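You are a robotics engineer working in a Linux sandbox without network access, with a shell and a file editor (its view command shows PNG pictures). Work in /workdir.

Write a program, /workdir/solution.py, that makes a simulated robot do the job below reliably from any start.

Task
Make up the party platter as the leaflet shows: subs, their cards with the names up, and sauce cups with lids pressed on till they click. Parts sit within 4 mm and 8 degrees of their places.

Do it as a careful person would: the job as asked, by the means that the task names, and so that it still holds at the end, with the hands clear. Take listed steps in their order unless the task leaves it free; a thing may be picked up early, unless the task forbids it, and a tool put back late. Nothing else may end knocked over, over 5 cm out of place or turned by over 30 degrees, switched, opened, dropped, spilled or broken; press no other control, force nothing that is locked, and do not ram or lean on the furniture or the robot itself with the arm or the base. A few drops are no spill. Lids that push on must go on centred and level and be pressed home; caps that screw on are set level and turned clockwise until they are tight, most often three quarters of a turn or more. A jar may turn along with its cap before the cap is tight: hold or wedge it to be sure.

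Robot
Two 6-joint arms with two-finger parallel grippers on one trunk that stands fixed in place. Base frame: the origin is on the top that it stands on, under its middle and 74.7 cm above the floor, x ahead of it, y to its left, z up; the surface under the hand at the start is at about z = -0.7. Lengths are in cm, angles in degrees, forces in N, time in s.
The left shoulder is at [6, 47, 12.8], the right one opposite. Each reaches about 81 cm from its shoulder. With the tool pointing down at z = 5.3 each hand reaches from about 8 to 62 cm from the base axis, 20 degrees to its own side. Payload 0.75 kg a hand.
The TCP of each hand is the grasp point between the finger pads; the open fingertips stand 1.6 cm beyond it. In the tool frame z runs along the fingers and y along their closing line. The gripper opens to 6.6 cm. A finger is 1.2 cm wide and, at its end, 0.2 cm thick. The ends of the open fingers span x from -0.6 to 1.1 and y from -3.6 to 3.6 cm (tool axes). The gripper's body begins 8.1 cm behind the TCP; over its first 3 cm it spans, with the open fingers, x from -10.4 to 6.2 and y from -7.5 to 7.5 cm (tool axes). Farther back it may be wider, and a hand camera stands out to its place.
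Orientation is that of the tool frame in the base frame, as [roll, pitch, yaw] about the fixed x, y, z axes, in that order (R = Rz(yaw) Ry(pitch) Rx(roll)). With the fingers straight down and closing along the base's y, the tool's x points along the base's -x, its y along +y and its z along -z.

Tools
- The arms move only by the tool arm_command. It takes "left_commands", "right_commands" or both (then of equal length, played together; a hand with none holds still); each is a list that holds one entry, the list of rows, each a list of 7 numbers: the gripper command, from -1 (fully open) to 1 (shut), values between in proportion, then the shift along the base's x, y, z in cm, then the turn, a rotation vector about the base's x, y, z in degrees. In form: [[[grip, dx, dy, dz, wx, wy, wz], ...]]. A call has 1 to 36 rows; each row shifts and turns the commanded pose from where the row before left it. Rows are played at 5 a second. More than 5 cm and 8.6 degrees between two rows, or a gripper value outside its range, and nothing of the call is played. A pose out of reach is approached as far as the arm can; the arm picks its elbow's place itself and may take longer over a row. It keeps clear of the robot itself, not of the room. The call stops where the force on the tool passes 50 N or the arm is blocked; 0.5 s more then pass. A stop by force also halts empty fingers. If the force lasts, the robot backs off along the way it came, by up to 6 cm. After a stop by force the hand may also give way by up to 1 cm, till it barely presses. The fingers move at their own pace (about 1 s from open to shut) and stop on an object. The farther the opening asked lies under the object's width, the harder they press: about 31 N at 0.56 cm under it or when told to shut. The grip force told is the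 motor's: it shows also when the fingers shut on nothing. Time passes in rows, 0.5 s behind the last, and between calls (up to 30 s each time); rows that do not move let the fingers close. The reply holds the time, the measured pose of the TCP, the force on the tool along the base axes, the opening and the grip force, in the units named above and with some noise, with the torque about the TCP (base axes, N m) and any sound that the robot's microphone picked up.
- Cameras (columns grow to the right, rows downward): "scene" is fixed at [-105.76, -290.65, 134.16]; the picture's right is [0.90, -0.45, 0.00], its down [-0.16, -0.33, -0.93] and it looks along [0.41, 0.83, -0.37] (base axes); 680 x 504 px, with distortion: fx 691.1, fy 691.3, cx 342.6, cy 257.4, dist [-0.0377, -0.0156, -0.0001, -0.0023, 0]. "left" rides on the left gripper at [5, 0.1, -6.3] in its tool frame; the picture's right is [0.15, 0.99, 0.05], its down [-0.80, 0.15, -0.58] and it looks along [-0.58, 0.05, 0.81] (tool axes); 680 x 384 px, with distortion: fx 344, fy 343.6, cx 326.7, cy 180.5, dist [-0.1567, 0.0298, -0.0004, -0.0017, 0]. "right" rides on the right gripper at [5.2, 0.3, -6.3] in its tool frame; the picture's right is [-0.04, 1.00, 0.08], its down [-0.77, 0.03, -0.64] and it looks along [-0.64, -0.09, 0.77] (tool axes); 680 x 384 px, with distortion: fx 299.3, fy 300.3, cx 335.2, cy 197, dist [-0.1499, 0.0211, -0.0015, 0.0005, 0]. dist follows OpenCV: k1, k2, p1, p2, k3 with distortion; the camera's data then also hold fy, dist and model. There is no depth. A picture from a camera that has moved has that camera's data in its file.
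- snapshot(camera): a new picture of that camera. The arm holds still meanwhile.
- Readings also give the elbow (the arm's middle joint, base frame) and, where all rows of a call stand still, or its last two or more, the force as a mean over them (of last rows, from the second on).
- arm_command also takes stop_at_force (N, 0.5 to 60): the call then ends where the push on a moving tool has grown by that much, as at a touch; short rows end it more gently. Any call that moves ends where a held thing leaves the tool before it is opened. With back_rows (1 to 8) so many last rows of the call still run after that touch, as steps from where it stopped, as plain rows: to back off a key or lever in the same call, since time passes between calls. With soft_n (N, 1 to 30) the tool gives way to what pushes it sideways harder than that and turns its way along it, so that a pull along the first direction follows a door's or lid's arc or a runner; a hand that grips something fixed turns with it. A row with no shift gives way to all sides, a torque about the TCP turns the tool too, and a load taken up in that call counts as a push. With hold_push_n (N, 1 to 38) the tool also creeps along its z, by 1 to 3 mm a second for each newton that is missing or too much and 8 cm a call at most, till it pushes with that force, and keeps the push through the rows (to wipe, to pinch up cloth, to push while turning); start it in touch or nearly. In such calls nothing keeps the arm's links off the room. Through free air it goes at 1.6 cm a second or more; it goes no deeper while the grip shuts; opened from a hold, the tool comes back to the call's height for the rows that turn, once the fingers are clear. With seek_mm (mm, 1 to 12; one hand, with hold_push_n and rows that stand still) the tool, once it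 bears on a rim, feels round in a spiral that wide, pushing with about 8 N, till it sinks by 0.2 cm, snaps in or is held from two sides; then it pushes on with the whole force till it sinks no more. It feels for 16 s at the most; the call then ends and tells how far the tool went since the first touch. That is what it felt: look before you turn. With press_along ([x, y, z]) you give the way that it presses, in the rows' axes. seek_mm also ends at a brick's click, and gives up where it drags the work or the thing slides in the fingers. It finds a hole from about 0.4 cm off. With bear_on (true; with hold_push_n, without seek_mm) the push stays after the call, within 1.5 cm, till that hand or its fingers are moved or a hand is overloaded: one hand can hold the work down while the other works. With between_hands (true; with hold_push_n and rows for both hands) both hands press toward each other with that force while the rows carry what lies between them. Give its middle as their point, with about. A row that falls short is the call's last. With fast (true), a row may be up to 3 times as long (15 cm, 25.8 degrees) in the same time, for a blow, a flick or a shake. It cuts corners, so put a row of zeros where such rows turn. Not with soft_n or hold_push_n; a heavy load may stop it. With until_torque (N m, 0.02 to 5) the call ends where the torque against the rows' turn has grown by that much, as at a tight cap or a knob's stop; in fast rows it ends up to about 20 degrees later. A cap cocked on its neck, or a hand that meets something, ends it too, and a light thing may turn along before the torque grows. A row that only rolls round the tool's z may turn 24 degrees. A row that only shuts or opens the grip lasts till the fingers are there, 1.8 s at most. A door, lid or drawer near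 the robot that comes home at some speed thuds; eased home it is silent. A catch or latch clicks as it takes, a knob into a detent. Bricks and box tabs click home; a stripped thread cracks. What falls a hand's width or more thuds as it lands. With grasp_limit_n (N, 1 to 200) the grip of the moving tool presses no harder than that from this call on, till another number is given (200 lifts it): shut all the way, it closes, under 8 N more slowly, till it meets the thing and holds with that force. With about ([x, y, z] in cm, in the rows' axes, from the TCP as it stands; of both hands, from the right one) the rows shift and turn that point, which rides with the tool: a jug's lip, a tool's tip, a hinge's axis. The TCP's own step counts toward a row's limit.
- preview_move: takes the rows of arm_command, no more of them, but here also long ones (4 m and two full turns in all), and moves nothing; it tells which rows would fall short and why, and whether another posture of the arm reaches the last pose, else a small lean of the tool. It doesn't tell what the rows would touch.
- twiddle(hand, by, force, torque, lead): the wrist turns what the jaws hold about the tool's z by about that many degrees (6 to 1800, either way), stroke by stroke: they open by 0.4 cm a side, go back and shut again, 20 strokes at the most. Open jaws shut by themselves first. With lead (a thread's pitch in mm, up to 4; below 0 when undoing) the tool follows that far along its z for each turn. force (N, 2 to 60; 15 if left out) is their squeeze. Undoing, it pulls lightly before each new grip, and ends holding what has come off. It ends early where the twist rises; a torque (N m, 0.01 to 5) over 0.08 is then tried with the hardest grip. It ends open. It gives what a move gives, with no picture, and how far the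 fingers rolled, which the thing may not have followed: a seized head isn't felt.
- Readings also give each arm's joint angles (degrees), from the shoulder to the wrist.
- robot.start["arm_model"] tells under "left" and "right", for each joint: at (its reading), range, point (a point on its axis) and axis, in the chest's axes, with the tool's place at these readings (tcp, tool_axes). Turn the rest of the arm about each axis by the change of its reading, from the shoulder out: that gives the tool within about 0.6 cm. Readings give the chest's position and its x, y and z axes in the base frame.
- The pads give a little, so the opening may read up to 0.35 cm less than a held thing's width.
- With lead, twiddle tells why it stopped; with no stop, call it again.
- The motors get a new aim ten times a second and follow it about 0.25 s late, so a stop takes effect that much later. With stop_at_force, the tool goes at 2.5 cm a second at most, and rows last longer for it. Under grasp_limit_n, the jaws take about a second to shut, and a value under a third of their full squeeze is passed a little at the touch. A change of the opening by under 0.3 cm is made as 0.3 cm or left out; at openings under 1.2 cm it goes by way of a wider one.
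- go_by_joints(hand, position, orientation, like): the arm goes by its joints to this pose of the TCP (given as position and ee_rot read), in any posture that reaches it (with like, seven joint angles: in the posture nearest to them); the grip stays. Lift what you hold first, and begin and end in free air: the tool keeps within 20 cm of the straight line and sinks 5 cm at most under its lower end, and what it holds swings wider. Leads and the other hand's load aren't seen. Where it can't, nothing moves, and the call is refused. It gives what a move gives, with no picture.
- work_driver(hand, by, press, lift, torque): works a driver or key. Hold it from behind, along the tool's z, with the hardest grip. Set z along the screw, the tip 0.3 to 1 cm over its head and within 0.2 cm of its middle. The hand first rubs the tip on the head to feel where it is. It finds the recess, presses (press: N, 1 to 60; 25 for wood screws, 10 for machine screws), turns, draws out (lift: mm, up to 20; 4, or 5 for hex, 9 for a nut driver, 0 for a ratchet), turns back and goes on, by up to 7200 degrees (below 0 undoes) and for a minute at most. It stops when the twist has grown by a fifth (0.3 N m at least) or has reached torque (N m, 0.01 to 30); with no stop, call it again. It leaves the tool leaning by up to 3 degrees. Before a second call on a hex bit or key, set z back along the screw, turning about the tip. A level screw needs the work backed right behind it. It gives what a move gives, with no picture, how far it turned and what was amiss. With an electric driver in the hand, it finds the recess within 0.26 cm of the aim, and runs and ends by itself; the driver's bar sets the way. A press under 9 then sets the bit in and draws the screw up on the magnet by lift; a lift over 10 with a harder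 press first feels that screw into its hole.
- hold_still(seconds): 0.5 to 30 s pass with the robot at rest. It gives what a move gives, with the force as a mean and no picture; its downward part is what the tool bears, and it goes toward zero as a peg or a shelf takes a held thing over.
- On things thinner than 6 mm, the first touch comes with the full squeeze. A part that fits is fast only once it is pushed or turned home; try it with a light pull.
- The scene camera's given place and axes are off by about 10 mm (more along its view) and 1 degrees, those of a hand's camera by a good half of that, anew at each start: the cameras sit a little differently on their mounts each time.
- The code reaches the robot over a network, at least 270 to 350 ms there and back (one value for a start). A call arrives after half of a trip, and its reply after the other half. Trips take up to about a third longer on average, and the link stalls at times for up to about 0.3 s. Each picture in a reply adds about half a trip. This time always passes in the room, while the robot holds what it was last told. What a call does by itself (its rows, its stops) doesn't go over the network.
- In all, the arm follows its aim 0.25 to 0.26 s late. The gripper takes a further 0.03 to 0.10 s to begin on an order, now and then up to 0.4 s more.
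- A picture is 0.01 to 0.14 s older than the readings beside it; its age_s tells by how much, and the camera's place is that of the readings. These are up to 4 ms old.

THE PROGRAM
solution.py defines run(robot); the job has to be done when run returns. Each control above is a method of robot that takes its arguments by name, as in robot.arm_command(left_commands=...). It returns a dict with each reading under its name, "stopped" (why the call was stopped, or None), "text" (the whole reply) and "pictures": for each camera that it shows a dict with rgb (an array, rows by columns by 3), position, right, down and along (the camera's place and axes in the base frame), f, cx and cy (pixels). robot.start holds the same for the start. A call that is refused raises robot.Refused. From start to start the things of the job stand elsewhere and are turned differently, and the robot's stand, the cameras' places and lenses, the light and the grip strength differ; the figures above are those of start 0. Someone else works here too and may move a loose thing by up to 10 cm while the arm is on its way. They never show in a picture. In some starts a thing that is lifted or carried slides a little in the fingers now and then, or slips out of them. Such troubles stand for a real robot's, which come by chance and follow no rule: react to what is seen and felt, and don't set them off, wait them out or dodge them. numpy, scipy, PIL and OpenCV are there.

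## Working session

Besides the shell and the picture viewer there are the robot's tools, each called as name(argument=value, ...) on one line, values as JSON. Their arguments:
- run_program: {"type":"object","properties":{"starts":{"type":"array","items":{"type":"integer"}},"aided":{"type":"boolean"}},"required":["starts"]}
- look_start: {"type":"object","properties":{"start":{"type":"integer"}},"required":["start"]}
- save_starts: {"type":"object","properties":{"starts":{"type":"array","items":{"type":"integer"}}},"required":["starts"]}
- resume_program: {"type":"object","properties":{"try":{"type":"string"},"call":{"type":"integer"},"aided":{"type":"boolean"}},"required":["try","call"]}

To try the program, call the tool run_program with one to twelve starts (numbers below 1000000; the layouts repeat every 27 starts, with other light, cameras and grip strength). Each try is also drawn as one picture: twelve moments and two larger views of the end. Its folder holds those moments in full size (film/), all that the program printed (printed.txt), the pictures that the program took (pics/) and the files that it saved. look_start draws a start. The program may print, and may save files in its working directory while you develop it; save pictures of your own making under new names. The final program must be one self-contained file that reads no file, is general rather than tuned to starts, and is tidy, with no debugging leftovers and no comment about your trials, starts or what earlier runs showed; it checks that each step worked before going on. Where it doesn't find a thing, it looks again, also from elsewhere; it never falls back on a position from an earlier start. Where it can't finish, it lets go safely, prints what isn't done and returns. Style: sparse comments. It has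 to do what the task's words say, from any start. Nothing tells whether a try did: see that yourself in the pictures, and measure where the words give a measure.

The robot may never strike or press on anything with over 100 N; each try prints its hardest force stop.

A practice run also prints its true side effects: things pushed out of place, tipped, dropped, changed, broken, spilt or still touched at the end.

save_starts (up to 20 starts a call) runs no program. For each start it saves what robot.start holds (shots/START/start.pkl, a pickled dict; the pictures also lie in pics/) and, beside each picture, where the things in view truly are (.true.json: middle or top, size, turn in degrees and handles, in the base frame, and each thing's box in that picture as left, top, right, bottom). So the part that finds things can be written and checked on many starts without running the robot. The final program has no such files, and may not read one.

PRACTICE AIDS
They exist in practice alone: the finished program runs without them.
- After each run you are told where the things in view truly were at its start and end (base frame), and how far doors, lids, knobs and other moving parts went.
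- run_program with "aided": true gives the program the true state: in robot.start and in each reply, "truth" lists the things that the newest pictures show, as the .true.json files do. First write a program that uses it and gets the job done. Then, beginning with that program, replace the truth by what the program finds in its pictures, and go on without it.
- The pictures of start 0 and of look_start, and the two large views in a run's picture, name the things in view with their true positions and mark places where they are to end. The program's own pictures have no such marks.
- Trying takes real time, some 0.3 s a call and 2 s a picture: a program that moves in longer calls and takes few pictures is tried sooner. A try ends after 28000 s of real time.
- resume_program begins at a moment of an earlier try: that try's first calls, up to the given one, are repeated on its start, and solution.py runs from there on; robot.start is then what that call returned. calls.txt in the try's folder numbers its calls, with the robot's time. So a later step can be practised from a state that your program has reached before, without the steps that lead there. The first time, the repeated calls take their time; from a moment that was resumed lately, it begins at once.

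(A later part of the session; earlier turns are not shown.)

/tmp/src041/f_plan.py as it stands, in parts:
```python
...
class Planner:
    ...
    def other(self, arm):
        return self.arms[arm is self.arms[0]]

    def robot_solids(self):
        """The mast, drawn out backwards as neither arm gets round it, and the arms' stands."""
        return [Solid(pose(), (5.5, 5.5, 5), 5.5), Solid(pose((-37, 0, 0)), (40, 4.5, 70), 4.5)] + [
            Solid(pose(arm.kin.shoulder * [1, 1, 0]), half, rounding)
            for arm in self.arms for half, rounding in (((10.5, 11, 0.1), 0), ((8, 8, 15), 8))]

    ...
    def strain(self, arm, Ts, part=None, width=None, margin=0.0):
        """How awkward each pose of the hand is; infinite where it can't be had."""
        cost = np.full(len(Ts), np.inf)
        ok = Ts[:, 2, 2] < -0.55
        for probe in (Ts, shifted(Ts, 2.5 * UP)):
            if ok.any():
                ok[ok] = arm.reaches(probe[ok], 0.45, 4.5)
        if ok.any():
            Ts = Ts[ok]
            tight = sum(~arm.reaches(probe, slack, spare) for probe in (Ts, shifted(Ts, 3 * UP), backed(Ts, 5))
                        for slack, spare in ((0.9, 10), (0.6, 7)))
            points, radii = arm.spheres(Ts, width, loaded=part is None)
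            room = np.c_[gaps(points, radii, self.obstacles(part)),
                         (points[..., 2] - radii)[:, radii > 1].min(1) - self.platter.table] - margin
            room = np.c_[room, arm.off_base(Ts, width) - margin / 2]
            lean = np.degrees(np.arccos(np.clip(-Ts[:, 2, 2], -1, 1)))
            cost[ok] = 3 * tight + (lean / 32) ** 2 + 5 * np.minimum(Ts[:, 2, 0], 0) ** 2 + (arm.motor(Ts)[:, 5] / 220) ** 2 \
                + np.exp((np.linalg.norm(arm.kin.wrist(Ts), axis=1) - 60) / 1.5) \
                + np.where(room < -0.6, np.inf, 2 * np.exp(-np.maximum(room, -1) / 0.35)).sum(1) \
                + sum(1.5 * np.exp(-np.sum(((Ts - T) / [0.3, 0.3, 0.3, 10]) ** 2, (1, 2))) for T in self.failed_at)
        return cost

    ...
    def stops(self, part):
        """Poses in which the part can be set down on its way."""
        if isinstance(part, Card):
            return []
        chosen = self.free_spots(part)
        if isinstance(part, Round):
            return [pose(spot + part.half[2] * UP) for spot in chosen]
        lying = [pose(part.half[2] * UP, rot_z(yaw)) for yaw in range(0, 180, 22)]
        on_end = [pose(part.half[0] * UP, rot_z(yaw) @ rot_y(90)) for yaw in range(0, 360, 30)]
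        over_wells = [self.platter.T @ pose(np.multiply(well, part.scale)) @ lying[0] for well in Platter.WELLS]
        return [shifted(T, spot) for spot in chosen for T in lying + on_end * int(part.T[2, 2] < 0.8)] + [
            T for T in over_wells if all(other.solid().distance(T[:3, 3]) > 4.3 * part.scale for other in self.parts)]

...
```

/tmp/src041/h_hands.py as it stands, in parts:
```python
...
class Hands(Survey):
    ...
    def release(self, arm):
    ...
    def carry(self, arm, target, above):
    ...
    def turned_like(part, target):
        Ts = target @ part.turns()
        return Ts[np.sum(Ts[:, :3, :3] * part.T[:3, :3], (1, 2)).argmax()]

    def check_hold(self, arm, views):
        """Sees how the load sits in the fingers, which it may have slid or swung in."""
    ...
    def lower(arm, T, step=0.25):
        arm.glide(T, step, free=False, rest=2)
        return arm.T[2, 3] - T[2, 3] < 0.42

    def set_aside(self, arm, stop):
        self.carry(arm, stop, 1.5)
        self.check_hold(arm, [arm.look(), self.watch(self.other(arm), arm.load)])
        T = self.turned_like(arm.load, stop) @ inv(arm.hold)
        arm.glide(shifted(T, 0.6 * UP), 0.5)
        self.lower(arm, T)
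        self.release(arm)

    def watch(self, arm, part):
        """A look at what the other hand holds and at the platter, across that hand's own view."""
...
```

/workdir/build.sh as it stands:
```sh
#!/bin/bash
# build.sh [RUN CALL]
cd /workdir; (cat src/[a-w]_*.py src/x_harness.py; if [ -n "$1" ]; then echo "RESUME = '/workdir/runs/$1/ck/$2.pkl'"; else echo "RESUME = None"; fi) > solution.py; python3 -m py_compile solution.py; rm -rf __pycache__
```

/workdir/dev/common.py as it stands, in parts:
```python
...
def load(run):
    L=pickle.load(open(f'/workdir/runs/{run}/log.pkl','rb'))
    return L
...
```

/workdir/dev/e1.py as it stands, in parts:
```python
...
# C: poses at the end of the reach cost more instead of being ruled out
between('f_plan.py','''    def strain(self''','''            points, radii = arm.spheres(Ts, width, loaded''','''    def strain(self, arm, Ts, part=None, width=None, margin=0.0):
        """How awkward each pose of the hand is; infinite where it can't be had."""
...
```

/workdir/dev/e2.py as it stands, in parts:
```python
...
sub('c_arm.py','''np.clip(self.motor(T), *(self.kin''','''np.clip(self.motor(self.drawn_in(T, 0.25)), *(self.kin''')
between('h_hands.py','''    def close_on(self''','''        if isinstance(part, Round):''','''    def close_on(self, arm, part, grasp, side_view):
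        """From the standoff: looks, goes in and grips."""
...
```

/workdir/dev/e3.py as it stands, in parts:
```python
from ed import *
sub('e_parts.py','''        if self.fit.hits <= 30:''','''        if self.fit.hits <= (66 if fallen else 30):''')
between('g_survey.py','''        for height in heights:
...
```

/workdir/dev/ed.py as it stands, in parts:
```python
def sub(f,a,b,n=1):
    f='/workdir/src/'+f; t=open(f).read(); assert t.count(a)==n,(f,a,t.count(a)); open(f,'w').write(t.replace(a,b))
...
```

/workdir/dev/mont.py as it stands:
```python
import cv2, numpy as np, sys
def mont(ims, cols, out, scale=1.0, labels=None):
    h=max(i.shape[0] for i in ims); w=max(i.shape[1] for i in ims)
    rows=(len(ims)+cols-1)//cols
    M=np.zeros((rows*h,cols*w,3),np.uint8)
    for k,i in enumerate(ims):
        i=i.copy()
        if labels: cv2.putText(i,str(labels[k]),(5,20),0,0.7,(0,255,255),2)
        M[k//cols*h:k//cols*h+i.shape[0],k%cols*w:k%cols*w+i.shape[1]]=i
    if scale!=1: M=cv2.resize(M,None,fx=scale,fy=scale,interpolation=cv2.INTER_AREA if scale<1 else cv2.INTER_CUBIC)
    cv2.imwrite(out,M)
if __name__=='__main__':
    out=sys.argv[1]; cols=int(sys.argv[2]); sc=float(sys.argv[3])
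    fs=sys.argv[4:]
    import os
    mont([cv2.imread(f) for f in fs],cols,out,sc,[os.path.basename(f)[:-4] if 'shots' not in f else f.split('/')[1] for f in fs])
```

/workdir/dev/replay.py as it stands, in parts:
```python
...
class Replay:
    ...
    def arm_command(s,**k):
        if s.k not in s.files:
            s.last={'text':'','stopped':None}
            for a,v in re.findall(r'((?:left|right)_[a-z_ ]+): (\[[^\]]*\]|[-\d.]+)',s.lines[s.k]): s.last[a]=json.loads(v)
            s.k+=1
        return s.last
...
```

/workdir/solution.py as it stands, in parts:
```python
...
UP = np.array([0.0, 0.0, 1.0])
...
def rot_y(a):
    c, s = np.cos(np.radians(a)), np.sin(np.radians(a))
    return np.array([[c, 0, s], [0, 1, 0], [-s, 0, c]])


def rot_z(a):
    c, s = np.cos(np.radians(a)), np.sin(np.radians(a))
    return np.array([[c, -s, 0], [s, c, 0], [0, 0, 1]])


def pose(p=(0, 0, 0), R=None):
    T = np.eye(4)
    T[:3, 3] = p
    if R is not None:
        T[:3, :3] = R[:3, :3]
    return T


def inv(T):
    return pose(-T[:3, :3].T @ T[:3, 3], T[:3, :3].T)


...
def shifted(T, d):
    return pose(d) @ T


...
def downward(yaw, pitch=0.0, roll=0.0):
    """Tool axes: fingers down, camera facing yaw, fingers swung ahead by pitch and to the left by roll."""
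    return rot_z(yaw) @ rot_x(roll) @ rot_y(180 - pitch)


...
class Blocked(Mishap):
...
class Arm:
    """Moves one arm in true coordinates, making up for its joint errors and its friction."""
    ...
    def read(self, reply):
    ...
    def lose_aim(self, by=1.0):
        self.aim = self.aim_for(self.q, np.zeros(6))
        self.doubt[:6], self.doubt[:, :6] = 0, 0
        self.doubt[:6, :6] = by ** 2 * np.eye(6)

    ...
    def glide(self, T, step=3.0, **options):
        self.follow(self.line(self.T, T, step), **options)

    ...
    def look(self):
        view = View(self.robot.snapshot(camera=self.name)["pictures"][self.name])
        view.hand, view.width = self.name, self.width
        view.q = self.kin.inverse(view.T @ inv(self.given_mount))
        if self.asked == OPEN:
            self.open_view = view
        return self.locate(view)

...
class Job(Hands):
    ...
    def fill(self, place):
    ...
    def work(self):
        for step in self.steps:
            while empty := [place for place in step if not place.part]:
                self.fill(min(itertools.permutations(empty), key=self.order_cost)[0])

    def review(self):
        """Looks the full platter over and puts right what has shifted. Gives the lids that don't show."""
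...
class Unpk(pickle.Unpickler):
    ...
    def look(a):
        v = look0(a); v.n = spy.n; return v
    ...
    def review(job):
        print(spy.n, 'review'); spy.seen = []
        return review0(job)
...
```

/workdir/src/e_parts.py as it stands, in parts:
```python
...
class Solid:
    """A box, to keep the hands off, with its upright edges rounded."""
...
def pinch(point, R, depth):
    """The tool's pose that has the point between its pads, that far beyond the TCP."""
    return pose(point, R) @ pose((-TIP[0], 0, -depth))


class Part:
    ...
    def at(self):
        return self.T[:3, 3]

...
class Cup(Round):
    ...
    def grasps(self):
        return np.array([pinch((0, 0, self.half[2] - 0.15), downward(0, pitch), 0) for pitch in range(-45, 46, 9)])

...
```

```bash
cd /workdir; grep -v "move \|platter_in\|release" runs/048_start127/out.txt | sed 's/\[[^]]*\] | err/| err/' | cut -c1-150; python3 dev/mont.py /tmp/m.png 3 0.6 $(ls runs/048_start127/pics/*.png | awk -F/ '{split($4,a,"_"); if (a[1]>=560 && a[1]<=600) print}' | head -9)
```

```text
435     confirm marinara cup r 1 48 1.0 | err [ 0.07 -0.11  0.08] yaw 0 tilt 0/0
437     confirm marinara cup r 1 96 1.0 | err [ 0.08 -0.12  0.08] yaw 0 tilt 0/0
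444 find_again 
453 make_leg == marinara cup right cost 7.0 last True at [25.1   4.46  1.81] lean 37 t 917.9
456     confirm marinara cup r 1 56 0.88 | err [ 0.19 -0.03 -0.32] yaw -0 tilt 82/81
458     confirm marinara cup r 2 56 0.88 | err [ 0.19 -0.02 -0.33] yaw -0 tilt 82/81
471     check_hold marinara cup r 1 101 0.9 | err [-0.09 -0.03  0.12] yaw -0 tilt 2/2
483     confirm marinara cup r 1 96 1.0 | err [-0.01 -0.    0.04] yaw -0 tilt 0/0
486     confirm garlic cup r 1 47 0.98 | err [ 0.2  -0.07  0.08] yaw -0 tilt 0/0
488     confirm garlic cup r 1 95 0.99 | err [ 0.19 -0.11  0.13] yaw -0 tilt 0/0
498 find_again 
508 make_leg == garlic cup left cost 8.8 last True at [ 3.23 16.11  1.88] lean 53 t 1070.2
510     confirm garlic cup l 2 51 0.8 | err [-0.12 -0.15  0.16] yaw -0 tilt 82/81
513     confirm garlic cup l 2 51 0.8 | err [-0.12 -0.15  0.17] yaw -0 tilt 82/81
Trying again: the fingers don't get round the garlic cup
516 make_leg == garlic cup left cost 9.4 last True at [ 3.17 16.13  2.04] lean 53 t 1106.1
518     confirm garlic cup l 1 53 0.83 | err [-0.07 -0.14  0.16] yaw 0 tilt 82/81
521     confirm garlic cup l 2 54 0.84 | err [-0.07 -0.14  0.17] yaw 0 tilt 82/81
Trying again: the fingers don't get round the garlic cup
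525 make_leg == garlic cup left cost 10.8 last True at [ 3.43 15.94  2.05] lean 53 t 1125.9
527     confirm garlic cup l 2 38 0.59 | err [-0.09 -0.16  0.05] yaw 0 tilt 82/81
529     confirm garlic cup l 2 38 0.59 | err [-0.08 -0.16  0.04] yaw 0 tilt 82/81
Trying again: the fingers don't get round the garlic cup
531 make_leg == garlic cup left cost 12.7 last True at [ 3.91 15.53  1.91] lean 53 t 1141.6
533     confirm garlic cup l 2 36 0.56 | err [-0.07 -0.17  0.14] yaw 0 tilt 82/81
535     confirm garlic cup l 2 36 0.56 | err [-0.07 -0.17  0.16] yaw 0 tilt 82/81
Trying again: the fingers don't get round the garlic cup
537 make_leg == garlic cup left cost 13.6 last True at [ 3.93 15.51  2.03] lean 53 t 1157.0
539     confirm garlic cup l 2 38 0.59 | err [-0.05 -0.02 -0.08] yaw 0 tilt 82/81
541     confirm garlic cup l 2 39 0.61 | err [-0.06  0.01 -0.16] yaw 0 tilt 82/81
Trying again: the fingers don't get round the garlic cup
546 make_leg == garlic cup left cost 16.9 last True at [ 4.03 15.49  1.71] lean 53 t 1177.0
548     confirm garlic cup l 2 34 0.53 | err [-0.05 -0.04  0.01] yaw 0 tilt 82/81
550     confirm garlic cup l 2 34 0.53 | err [-0.04 -0.07  0.1 ] yaw 0 tilt 82/81
Trying again: the fingers don't get round the garlic cup
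555 make_leg == garlic cup left cost 16.6 last True at [ 4.06 15.42  1.97] lean 53 t 1196.6
557     confirm garlic cup l 2 37 0.58 | err [-0.05 -0.01  0.01] yaw 0 tilt 82/81
560     confirm garlic cup l 2 38 0.59 | err [-0.06  0.01 -0.07] yaw 0 tilt 82/81
Trying again: the fingers don't get round the garlic cup
562 make_leg == garlic cup left cost 18.9 last True at [ 4.03 15.49  1.81] lean 53 t 1213.7
564     confirm garlic cup l 2 41 0.64 | err [-0.07 -0.   -0.14] yaw 0 tilt 82/81
566     confirm garlic cup l 2 42 0.66 | err [-0.07  0.   -0.15] yaw 0 tilt 82/81
Trying again: the fingers don't get round the garlic cup
571 make_leg == garlic cup left cost 20.9 last True at [ 4.02 15.48  1.73] lean 53 t 1233.7
573     confirm garlic cup l 2 36 0.56 | err [-0.05  0.01 -0.1 ] yaw 0 tilt 82/81
575     confirm garlic cup l 2 36 0.56 | err [-0.04  0.01 -0.1 ] yaw 0 tilt 82/81
Trying again: the fingers don't get round the garlic cup
577 make_leg == garlic cup left cost 21.8 last True at [ 4.05 15.49  1.78] lean 53 t 1249.3
579     confirm garlic cup l 2 37 0.58 | err [-0.05 -0.02 -0.11] yaw 0 tilt 82/81
581     confirm garlic cup l 2 35 0.55 | err [-0.05 -0.02 -0.1 ] yaw 0 tilt 82/81
Trying again: the fingers don't get round the garlic cup
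583 make_leg == garlic cup left cost 23.3 last True at [ 4.05 15.46  1.77] lean 53 t 1264.8
585     confirm garlic cup l 2 35 0.55 | err [-0.06 -0.   -0.05] yaw 0 tilt 82/81
587     confirm garlic cup l 2 36 0.56 | err [-0.06 -0.01 -0.04] yaw 0 tilt 82/81
Trying again: the fingers don't get round the garlic cup
592 make_leg == garlic cup left cost 24.2 last True at [ 4.04 15.48  1.83] lean 53 t 1284.8
594     confirm garlic cup l 2 40 0.62 | err [-0.05  0.02 -0.13] yaw 0 tilt 82/81
596     confirm garlic cup l 2 40 0.62 | err [-0.05  0.03 -0.17] yaw 0 tilt 82/81
Trying again: the fingers don't get round the garlic cup
FAILURE the garlic cup couldn't be put in place
605     confirm pesto cup r 1 48 1.0 | err [ 0.16 -0.18  0.12] yaw -0 tilt 0/0
607     confirm pesto cup r 1 96 1.0 | err [ 0.17 -0.18  0.12] yaw -0 tilt 0/0
615 find_again 
625 make_leg == pesto cup right cost 5.2 last True at [14.81 12.46  1.86] lean 32 t 1385.4
628     confirm pesto cup r 1 47 0.73 | err [-0.09 -0.25 -0.1 ] yaw 0 tilt 77/81
630     confirm pesto cup r 2 47 0.73 | err [-0.09 -0.24 -0.1 ] yaw 0 tilt 77/81
641     check_hold pesto cup r 1 81 0.79 | err [ 0.06 -0.01  0.  ] yaw 0 tilt 2/3
654     confirm pesto cup r 1 96 1.0 | err [ 0.03 -0.05  0.05] yaw 0 tilt 0/0
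657     confirm honey mustard cup r 1 48 1.0 | err [0.19 0.12 0.11] yaw 0 tilt 0/0
659     confirm honey mustard cup r 1 96 1.0 | err [0.19 0.09 0.15] yaw 0 tilt 0/0
666 find_again 
674 make_leg == honey mustard cup right cost 5.4 last True at [25.35 -1.73  1.85] lean 34 t 1522.0
676     confirm honey mustard cup r 1 58 0.91 | err [ 0.06 -0.17 -0.08] yaw 0 tilt 79/81
679     confirm honey mustard cup r 2 58 0.91 | err [ 0.06 -0.17 -0.08] yaw 0 tilt 79/81
690     check_hold honey mustard cup r 1 97 0.88 | err [ 0.13 -0.04  0.06] yaw 0 tilt 1/3
702     confirm honey mustard cup r 1 96 1.0 | err [0.06 0.02 0.11] yaw 0 tilt 0/0
Stopping: experiment over
Not done: garlic cup, lid of the marinara cup, lid of the garlic cup, lid of the pesto cup, lid of the honey mustard cup
DONE 704 1603.7 644 73
FINAL su0.3 su0.6 su0.7 su0.7 su0.5 su2.0 ca0.8 ca0.2 ca0.7 cu1.8 cu298.8/t81 cu1.4 cu0.7 li218.5 li181.2 li163.7 li94.1
```

View /tmp/m.png

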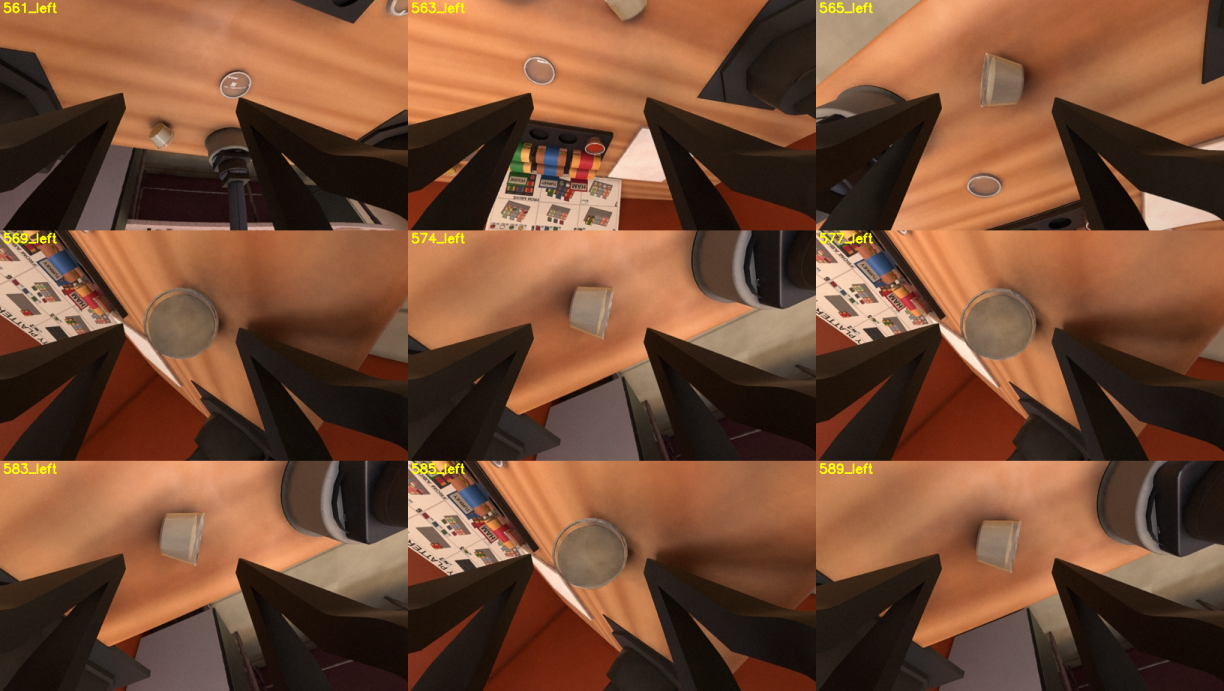

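```bash
cd /workdir/dev; python3 - <<'E'
from ed import *
sub('f_plan.py','Solid(pose(), (5.5, 5.5, 5), 5.5)','Solid(pose(), (5.9, 5.9, 5), 5.9)')
sub('f_plan.py','''        ok = Ts[:, 2, 2] < -0.55
''','''        ok = (Ts[:, 2, 2] < -0.55) & (np.abs(Ts[:, 2, 1]) < (0.3 if part and part.tipped else 1))
''')
sub('f_plan.py','''            return [pose(spot + part.half[2] * UP) for spot in chosen]
''','''            # A cup that is let go on the edge of its foot rights itself.
            leaning = [pose(part.half[0] * UP, rot_z(yaw) @ rot_y(28)) for yaw in range(0, 360, 45) if part.tipped]
            return [shifted(T, spot) for spot in chosen for T in [pose(part.half[2] * UP)] + leaning]
''')
sub('e_parts.py','''        return np.array([pinch((0, 0, self.half[2] - 0.15), downward(0, pitch), 0) for pitch in range(-45, 46, 9)])''',
'''        most = 72 if self.tipped else 45
        return np.array([pinch((0, 0, self.half[2] - 0.15), downward(0, pitch), 0) for pitch in range(-most, most + 1, 9)])''')
sub('h_hands.py','''        self.carry(arm, stop, 1.5)
        self.check_hold(arm, [arm.look(), self.watch(self.other(arm), arm.load)])
        T = self.turned_like(arm.load, stop) @ inv(arm.hold)
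        arm.glide(shifted(T, 0.6 * UP), 0.5)
        self.lower(arm, T)
        self.release(arm)
''','''        part = arm.load
        self.carry(arm, stop, 1.5)
        self.check_hold(arm, [arm.look(), self.watch(self.other(arm), part)])
        T = self.turned_like(part, stop) @ inv(arm.hold)
        arm.glide(shifted(T, 0.6 * UP), 0.5)
        self.lower(arm, T)
        self.release(arm)
        if isinstance(part, Cup):
            part.T = pose((*part.at[:2], self.platter.table + part.half[2]))
''')
E
cd ..; ./build.sh 048_start127 508; cat >> solution.py <<'E'

def EXP(job, spy):
    job.fill(job.steps[5][0])
E
```

```text
(no output)
```

resume_program(try="048_start127", call=508, aided=true)

```text
start 127: the program ran to its end; ended at 1180 s after 50 calls; force stops 0; side effects: none; picture: runs/049_start127/film.png
truly, at the start (base frame, cm): party platter middle [41.1, 6.1, 0.6], turned -93.0 degrees; ham sub middle [18.7, 22.5, 2.1], turned -45.0 degrees; ham sub middle [42.3, 52.5, 2.1], turned 174.0 degrees; ham card middle [49.1, -20.0, 3.7], turned -84.0 degrees; turkey sub middle [37.5, 39.9, 3.2], turned 172.0 degrees; turkey sub middle [20.4, 41.6, 2.1], turned -124.0 degrees; turkey card middle [44.8, -20.5, 3.7], turned -84.0 degrees; veggie sub middle [49.1, 32.5, 3.2], turned -57.0 degrees; veggie sub middle [31.7, 28.8, 3.2], turned -162.0 degrees; veggie card middle [40.6, -21.0, 3.7], turned 96.0 degrees; marinara sauce cup middle [24.1, -16.2, 1.4], turned 153.0 degrees; garlic sauce cup middle [26.7, -35.5, 1.4], turned 83.0 degrees; pesto sauce cup middle [3.9, -29.6, 1.4], turned 37.0 degrees; honey mustard sauce cup middle [55.7, -28.8, 1.4], turned 102.0 degrees; sauce lid middle [16.1, 4.1, 0.2], turned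 56.0 degrees; sauce lid middle [33.0, -13.3, 0.2], turned -158.0 degrees
truly, at the end (base frame, cm): party platter middle [41.0, 6.0, 0.6], turned -94.0 degrees; ham sub middle [47.1, 14.9, 2.5], turned -94.0 degrees; ham sub middle [40.5, 15.4, 2.5], turned 87.0 degrees; ham card middle [51.6, 14.6, 3.7], turned -94.0 degrees; turkey sub middle [46.4, 5.6, 2.5], turned -94.0 degrees; turkey sub middle [39.8, 6.1, 2.5], turned 87.0 degrees; turkey card middle [51.0, 5.3, 3.7], turned -94.0 degrees; veggie sub middle [39.4, -3.1, 2.5], turned -93.0 degrees; veggie sub middle [45.8, -3.6, 2.5], turned -94.0 degrees; veggie card middle [50.4, -3.9, 3.7], turned -94.0 degrees; marinara sauce cup middle [33.6, 16.9, 1.8], turned -110.0 degrees; garlic sauce cup middle [33.1, 10.1, 1.8], turned 157.0 degrees; pesto sauce cup middle [3.9, -29.6, 1.4], turned 37.0 degrees; honey mustard sauce cup middle [55.7, -28.8, 1.4], turned 102.0 degrees; sauce lid middle [16.1, 4.1, 0.2], turned 56.0 degrees; sauce lid middle [33.0, -13.3, 0.2], turned -158.0 degrees
Not done: pesto cup, honey mustard cup, lid of the marinara cup, lid o
```

```bash
cd /workdir; grep "make_leg\|Trying\|set_aside" runs/049_start127/out.txt | cut -c1-120; cat > dev/exp_slip.py <<'E'

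def EXP(job, spy):
    rnd = np.random.default_rng(SEED); send0, carry0, state, done = Arm.send, Job.carry, [0], {}
    def carry(s, *a):
        state[0] = 1
        try: carry0(s, *a)
        finally: state[0] = 0
    def send(a, steps, **k):
        if state[0] and isinstance(a.load, KINDS) and len(steps) > 12 and done.get(id(a.load), 0) < TIMES:
            done[id(a.load)] = done.get(id(a.load), 0) + 1
            r = int(rnd.integers(2, len(steps) - 7))
            a.read(a.robot.arm_command(**{a.name + '_commands': [[[1.0 if i < r else -1.0, *map(float, s)] for i, s in enumerate(steps[:r + 3])]]}))
            print(spy.n, 'SLIP', a.load, r, len(steps), a.load.at); a.lose_aim(); raise Blocked('slip')
        send0(a, steps, **k)
    Arm.send, Job.carry = send, carry
    job.work(); job.review()
E
./build.sh 040_start131 475; cat dev/exp_slip.py >> solution.py; echo "SEED, KINDS, TIMES = 1, Round, 2" >> solution.py
```

```text
508 make_leg == garlic cup left cost 8.2 last False at [ 3.23 16.11  1.88] lean 10 t 0
519 set_aside 
530 make_leg == garlic cup left cost 0.9 last True at [16.5  13.5   1.29] lean 0 t 1119.7
```

resume_program(try="040_start131", call=475, aided=true)

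```text
start 131: the program ran to its end; ended at 1597 s after 179 calls; force stops 0; side effects: none; picture: runs/050_start131/film.png
truly, at the start (base frame, cm): party platter middle [38.4, -19.6, 0.6], turned -90.0 degrees; ham sub middle [31.9, 37.9, 2.3], turned 11.0 degrees; ham sub middle [14.9, 14.6, 2.3], turned -77.0 degrees; ham card middle [39.8, -45.4, 4.1], turned 101.0 degrees; turkey sub middle [49.0, 17.4, 3.0], turned -15.0 degrees; turkey sub middle [45.8, 26.9, 3.1], turned -25.0 degrees; turkey card middle [35.1, -46.3, 4.1], turned 101.0 degrees; veggie sub middle [40.8, 9.2, 3.5], turned -35.0 degrees; veggie sub middle [26.7, 17.2, 3.5], turned -80.0 degrees; veggie card middle [44.4, -44.5, 4.1], turned 101.0 degrees; marinara sauce cup middle [7.7, -25.7, 1.5], turned 12.0 degrees; garlic sauce cup middle [19.3, -55.8, 1.5], turned -46.0 degrees; pesto sauce cup middle [15.3, -7.5, 1.5], turned -99.0 degrees; honey mustard sauce cup middle [59.9, -49.6, 1.5], turned 148.0 degrees; sauce lid middle [30.9, -66.5, 0.3], turned -68.0 degrees; sauce lid middle [53.1, -67.0, 0.3], turned -33.0 degrees
truly, at the end (base frame, cm): party platter middle [38.4, -19.6, 0.6], turned -90.0 degrees; ham sub middle [44.5, -9.3, 2.7], turned 90.0 degrees; ham sub middle [37.1, -9.3, 2.7], turned 89.0 degrees; ham card middle [49.6, -9.3, 4.1], turned 90.0 degrees; turkey sub middle [37.1, -19.5, 2.7], turned -90.0 degrees; turkey sub middle [44.4, -19.6, 2.7], turned -90.0 degrees; turkey card middle [49.5, -19.6, 4.1], turned -90.0 degrees; veggie sub middle [37.2, -29.9, 2.7], turned -89.0 degrees; veggie sub middle [44.5, -30.0, 2.7], turned -90.0 degrees; veggie card middle [49.4, -29.9, 4.1], turned -90.0 degrees; marinara sauce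 cup middle [29.4, -7.9, 2.0], turned 38.0 degrees; garlic sauce cup middle [29.8, -31.0, 3.2], turned 113.0 degrees; pesto sauce cup middle [15.3, -7.5, 1.5], turned -99.0 degrees; honey mustard sauce cup middle [59.9, -49.6, 1.5], turned 148.0 degrees; sauce lid middle [30.9, -66.5, 0.3], turned -68.0 degrees; sauce lid middle [53.1, -67.0, 0.3], turned -33.0 degrees
Not done: garlic cup, pesto cup, honey mustard cup, lid of the marinar
```

```bash
cd /workdir; grep -v "move \|platter_in\|release" runs/050_start131/out.txt | sed 's/\[[^]]*\] | err/| err/' | cut -c1-150 | head -30; ls runs/050_start131/pics/*.png | sed -n '18,34p' | tr '\n' ' '
```

```text
475 make_leg == marinara cup right cost 0.4 last True at [  7.9  -25.59   1.45] lean 0 t 0
478     confirm marinara cup r 1 48 1.0 | err [ 0.11 -0.15  0.11] yaw -0 tilt 0/0
480     confirm marinara cup r 1 96 1.0 | err [ 0.07 -0.13  0.1 ] yaw -0 tilt 0/0
489 SLIP marinara cup 6 18 [ 22.38 -10.93   6.89]
Trying again: slip
491 find_again 
500 make_leg == marinara cup left cost 5.3 last True at [ 13.7  -13.83   1.94] lean 34 t 1108.8
503     confirm marinara cup l 1 37 0.64 | err [ 0.07 -0.18 -0.16] yaw 0 tilt 79/81
507     confirm marinara cup r 2 74 0.64 | err [-0.02 -0.07  0.03] yaw 0 tilt 79/81
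515 SLIP marinara cup 11 27 [23.24 -7.79  9.21]
Trying again: slip
517 find_again 
526 make_leg == marinara cup right cost 6.8 last True at [ 23.16 -14.67   1.83] lean 39 t 1203.0
528     confirm marinara cup r 2 39 0.61 | err [ 0.12 -0.24 -0.14] yaw 0 tilt 81/81
528     confirm marinara cup r 2 38 0.59 | err [ 0.13 -0.24 -0.14] yaw 0 tilt 81/81
531     confirm marinara cup r 2 39 0.61 | err [ 0.12 -0.24 -0.15] yaw 0 tilt 81/81
543     check_hold marinara cup r 1 73 0.78 | err [-0.   -0.15 -0.1 ] yaw -0 tilt 2/0
554     confirm marinara cup r 1 76 1.0 | err [ 0.02 -0.01 -0.02] yaw -0 tilt 0/0
554 make_leg == garlic cup right cost 1.6 last True at [ 19.56 -55.64   1.34] lean 18 t 1276.3
557     confirm garlic cup r 1 48 1.0 | err [ 0.17 -0.05 -0.  ] yaw 0 tilt 0/0
559     confirm garlic cup r 1 96 1.0 | err [ 0.17 -0.07  0.06] yaw 0 tilt 0/0
567 SLIP garlic cup 16 28 [ 31.11 -18.94   9.46]
Trying again: slip
569 find_again 
581 look_round 
607 look_round 
Stopping: the garlic cup is nowhere to be seen
Not done: garlic cup, pesto cup, honey mustard cup, lid of the marinara cup, lid of the garlic cup, lid of the pesto cup, lid of the honey mustard cup
DONE 654 1597.2 512 159
FINAL su0.2 su0.4 su0.9 su1.1 su0.8 su0.7 ca0.4 ca0.7 ca1.7 cu0.5 cu153.0/t106 cu213.6 cu355.3 li586.0 li508.2 li430.3 li352.4
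runs/050_start131/pics/611_right.png runs/050_start131/pics/612_left.png runs/050_start131/pics/616_right.png runs/050_start131/pics/618_right.png runs/050_start131/pics/630_right.png runs/050_start131/pics/632_right.png runs/050_start131/pics/634_right.png runs/050_start131/pics/636_right.png runs/050_start131/pics/639_right.png runs/050_start131/pics/641_right.png runs/050_start131/pics/644_left.png runs/050_start131/pics/646_left.png runs/050_start131/pics/648_left.png runs/050_start131/pics/650_left.png runs/050_start131/pics/652_left.png runs/050_start131/pics/654_left.png runs/050_start131/pics/657_right.png 
```

```bash
cd /workdir && ls src dev && wc -l src/* && cat build.sh && diff -r /tmp/src041 src | head -400
```

```text
dev:
bias.py
cal.pkl
ch.py
chk.py
clr.py
col1.py
common.py
cover.py
crops.py
cs.py
det1.py
e1.py
e2.py
e3.py
ed.py
exp_drop.py
exp_drop2.py
exp_fill.py
exp_grip.py
exp_slip.py
fg1.py
fg2.py
fits2.pkl
gr.py
gr2.py
lay.py
leaf1.py
leaf2.py
lg.py
mont.py
o.sh
ortho.py
ov.py
pk.py
pl1.py
pl2.py
pl3.py
pl4.py
plan1.py
replay.py
sag.py
sag2.py
shape.py
shape2.py
stock.py
sub1.py
sub2.py
sub3.py
sum.sh
t.py
t1.py
t2.py
t3.py
t4.py
t5.py
t6.py
tip.py
tip2.py
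tip3.py
tr.py

src:
a_geom.py
b_vision.py
c_arm.py
d_platter.py
e_parts.py
f_plan.py
g_survey.py
h_hands.py
i_job.py
x_harness.py
   155 src/a_geom.py
   259 src/b_vision.py
   313 src/c_arm.py
   174 src/d_platter.py
   593 src/e_parts.py
   198 src/f_plan.py
   237 src/g_survey.py
   245 src/h_hands.py
   195 src/i_job.py
   129 src/x_harness.py
  2498 total
#!/bin/bash
# build.sh [RUN CALL]
cd /workdir; (cat src/[a-w]_*.py src/x_harness.py; if [ -n "$1" ]; then echo "RESUME = '/workdir/runs/$1/ck/$2.pkl'"; else echo "RESUME = None"; fi) > solution.py; python3 -m py_compile solution.py; rm -rf __pycache__
diff -r /tmp/src041/c_arm.py src/c_arm.py
73c73
<         self.asked = self.width
---
>         self.asked, self.trail = self.width, []
208,210c208,215
<         for k in range(0, len(steps), 36):
<             self.send(steps[k:k + 36])
<         self.aim = aim
---
>         try:
>             for k in range(0, len(steps), 36):
>                 self.send(steps[k:k + 36])
>         except Blocked:
>             if self.trail and "out of reach" in self.reply["text"]:
>                 self.back_off(path)
>             raise
>         self.aim, self.trail = aim, (self.trail + path)[-30:]
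217a223,228
> 
>     def back_off(self, path):
>         """Goes a little way back as it came, from where the path was cut short."""
>         gone = np.argmin([np.linalg.norm(difference(T, self.T)) for T in path])
>         came, self.trail = self.trail + path[:gone], []
>         self.follow(list(itertools.takewhile(lambda T: np.linalg.norm((T - self.T)[:3, 3]) < 7, came[::-1])), free=False)
diff -r /tmp/src041/e_parts.py src/e_parts.py
38a39,48
> def contours(rgb):
>     slope = np.sqrt(np.sum(np.square(np.gradient(cv2.GaussianBlur(np.sqrt(rgb), (0, 0), 1), axis=(0, 1))), (0, 3)))
>     return 255 * slope / (slope + 0.35)
> 
> 
> def broad_contours(rgb):
>     lines = contours(rgb)
>     return 128 + 3 * (cv2.GaussianBlur(lines, (0, 0), 2) - cv2.GaussianBlur(lines, (0, 0), 9))
> 
> 
85a96
>     tipped = False
418,420c429,432
<     def inside(self, views):
<         points = apply(self.T, Edges.circle((0, 0, self.half[2] - 0.6), 1.3 * self.scale, 16).points)
<         return np.median(np.vstack([chroma(sample(v.rgb, v.project(points)))[v.sees(points)] for v in views]), 0)
---
>     def inside(self, views, depth=0.6):
>         points = apply(self.T, Edges.circle((0, 0, self.half[2] - depth), 1.3 * self.scale, 16).points)
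>         colours = np.vstack([chroma(sample(v.rgb, v.project(points)))[v.sees(points)] for v in views])
>         return np.median(colours, 0) if len(colours) else np.ones(2)
425a438,443
>     # Its foot, the top of its sauce and its rim.
>     HOOPS = [Edges.circle((0, 0, z), radius, 36) for z, radius in ((-1.65, 2.13), (1.1, 2.58), (1.78, 2.63))]
> 
>     @property
>     def tipped(self):
>         return self.T[2, 2] < 0.75
428c446,447
<         return np.array([pinch((0, 0, self.half[2] - 0.15), downward(0, pitch), 0) for pitch in range(-45, 46, 9)])
---
>         most = 72 if self.tipped else 45
>         return np.array([pinch((0, 0, self.half[2] - 0.15), downward(0, pitch), 0) for pitch in range(-most, most + 1, 9)])
431a451,492
> 
>     def model(self, view, eye):
>         if not self.tipped:
>             return super().model(view, eye)
>         eye, (foot, sauce, rim) = eye / self.scale, self.HOOPS
>         near = np.sum(np.cross(foot.along, sauce.points - foot.points) * (eye - foot.points), 1) > 0
>         sides = [Edges.line(foot.points[k], sauce.points[k], foot.bright[k], 8) for k in np.flatnonzero(near != np.roll(near, 1))]
>         body = Edges.join([foot[near | (eye[2] < -self.HALF[2])], sauce[near], *sides])
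>         return [(body.scaled(self.scale), view.layer(contours), 12, "line"),
>                 (rim[near].scaled(self.scale), view.layer(pale), 3 + view.grain, "line")]
> 
>     @classmethod
>     def search(cls, views, scale, table, within, flavour, fallen):
>         found = super().search(views, scale, table, within, flavour, fallen)
>         for T in cls.tipped_guesses(views, scale, table + 1.0, within) if fallen else ():
>             cup, near = cls(T, scale, flavour), best_views(views, T[:3, 3], 5)
>             cup.fit = fit_edges(near, cup.model, T, (0.6, 0.6, 0.6, 12, 12, 0.01), (7, 5, 4, 4))
>             cup.T = cup.fit.T
>             if cup.tipped and cup.fit.share > 0.5 and cup.fit.hits > 90:
>                 cup.colour = cup.inside(near, 1.8)
>                 found.append(cup)
>         return found
> 
>     @classmethod
>     def tipped_guesses(cls, views, scale, lowest, within):
>         """Poses, up to 2 cm higher, in which the hoops' upper halves run where the views agree on a contour."""
>         pitch, pad, levels = 0.3, 12, 7
>         grid, volume, guesses = level_grid((-12, 74), (-80, 80), lowest, pitch), [], []
>         for k in range(-pad, levels + pad):
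>             tones, seen = map(np.array, zip(*(v.probe(v.layer(broad_contours), grid + k * pitch * UP) for v in views)))
>             volume.append((np.sum((tones - 128) * seen, 0) / (seen.sum(0) + 2)).astype(np.int16))
>         volume, grid = np.array(volume), grid[pad:-pad, pad:-pad]
>         allowed = np.array([[within(point) for point in row[::5]] for row in grid[::5]], np.uint8)
>         allowed = cv2.resize(allowed, grid.shape[1::-1])
>         for tilt, yaw in itertools.product((56, 80), range(0, 360, 12)):
>             R = rot_z(yaw) @ rot_y(tilt)
>             hoops = Edges.join(cls.HOOPS).scaled(scale / pitch).placed(pose(R=R))
>             votes = sum(volume[z:z + levels, x:x + grid.shape[0], y:y + grid.shape[1]]
>                         for x, y, z in np.round(hoops.points[hoops.bright[:, 2] > -0.1] + pad).astype(int)) * allowed
>             z, x, y = np.unravel_index(votes.argmax(), votes.shape)
>             guesses.append((votes.max(), pose(grid[x, y] + z * pitch * UP, R)))
>         return [T for _, T in sorted(guesses, key=lambda guess: -guess[0])[:15]]
diff -r /tmp/src041/f_plan.py src/f_plan.py
52c52
<         return [Solid(pose(), (5.5, 5.5, 5), 5.5), Solid(pose((-37, 0, 0)), (40, 4.5, 70), 4.5)] + [
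---
>         return [Solid(pose(), (5.9, 5.9, 5), 5.9), Solid(pose((-37, 0, 0)), (40, 4.5, 70), 4.5)] + [
69c69
<         ok = Ts[:, 2, 2] < -0.55
---
>         ok = (Ts[:, 2, 2] < -0.55) & (np.abs(Ts[:, 2, 1]) < (0.3 if part and part.tipped else 1))
112c112,114
<             return [pose(spot + part.half[2] * UP) for spot in chosen]
---
>             # A cup that is let go on the edge of its foot rights itself.
>             leaning = [pose(part.half[0] * UP, rot_z(yaw) @ rot_y(28)) for yaw in range(0, 360, 45) if part.tipped]
>             return [shifted(T, spot) for spot in chosen for T in [pose(part.half[2] * UP)] + leaning]
diff -r /tmp/src041/g_survey.py src/g_survey.py
165c165
<         if good := fit.least_share > 0.6 and fit.hits > 20 and right_way_up:
---
>         if good := fit.least_share > (0.45 if part.tipped else 0.6) and fit.hits > 20 and right_way_up:
173,174c173,178
<         finds = [self.search(type(part), part.flavour, views, lambda p: np.hypot(*(p[:2] - old)) < radius, z) for z in heights]
<         for find in distinct(sum(finds, [])):
---
> 
>         def within(point):
>             others = self.parts if isinstance(part, Cup) else ()
>             return np.hypot(*(point[:2] - old)) < radius and all(p is part or p.solid().distance(point) > 0.8 for p in others)
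> 
>         for find in distinct([find for z in heights for find in self.search(type(part), part.flavour, views, within, z)]):
176c180,181
<             if not known and not (isinstance(part, Cup) and np.linalg.norm(find.colour - part.colour) > 0.2):
---
>             unlike = isinstance(part, Cup) and np.linalg.norm(find.colour - part.colour) > (0.3 if find.tipped else 0.2)
>             if not known and not unlike:
diff -r /tmp/src041/h_hands.py src/h_hands.py
100a101
>         part = arm.load
102,103c103,104
<         self.check_hold(arm, [arm.look(), self.watch(self.other(arm), arm.load)])
<         T = self.turned_like(arm.load, stop) @ inv(arm.hold)
---
>         self.check_hold(arm, [arm.look(), self.watch(self.other(arm), part)])
>         T = self.turned_like(part, stop) @ inv(arm.hold)
106a108,109
>         if isinstance(part, Cup):
>             part.T = pose((*part.at[:2], self.platter.table + part.half[2]))
diff -r /tmp/src041/x_harness.py src/x_harness.py
82a83
>         path = path or [a.T]
118c119,120
<         u = Unpk(open(RESUME, 'rb')); u.spy = spy; old, steps, spy.n = u.load(); job.__dict__.update(old.__dict__, steps=steps, reserved=[])
---
>         u = Unpk(open(RESUME, 'rb')); u.spy = spy; old, steps, spy.n = u.load(); job.__dict__.update(old.__dict__, reserved=[])
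>         for a in job.arms: a.trail = []
```

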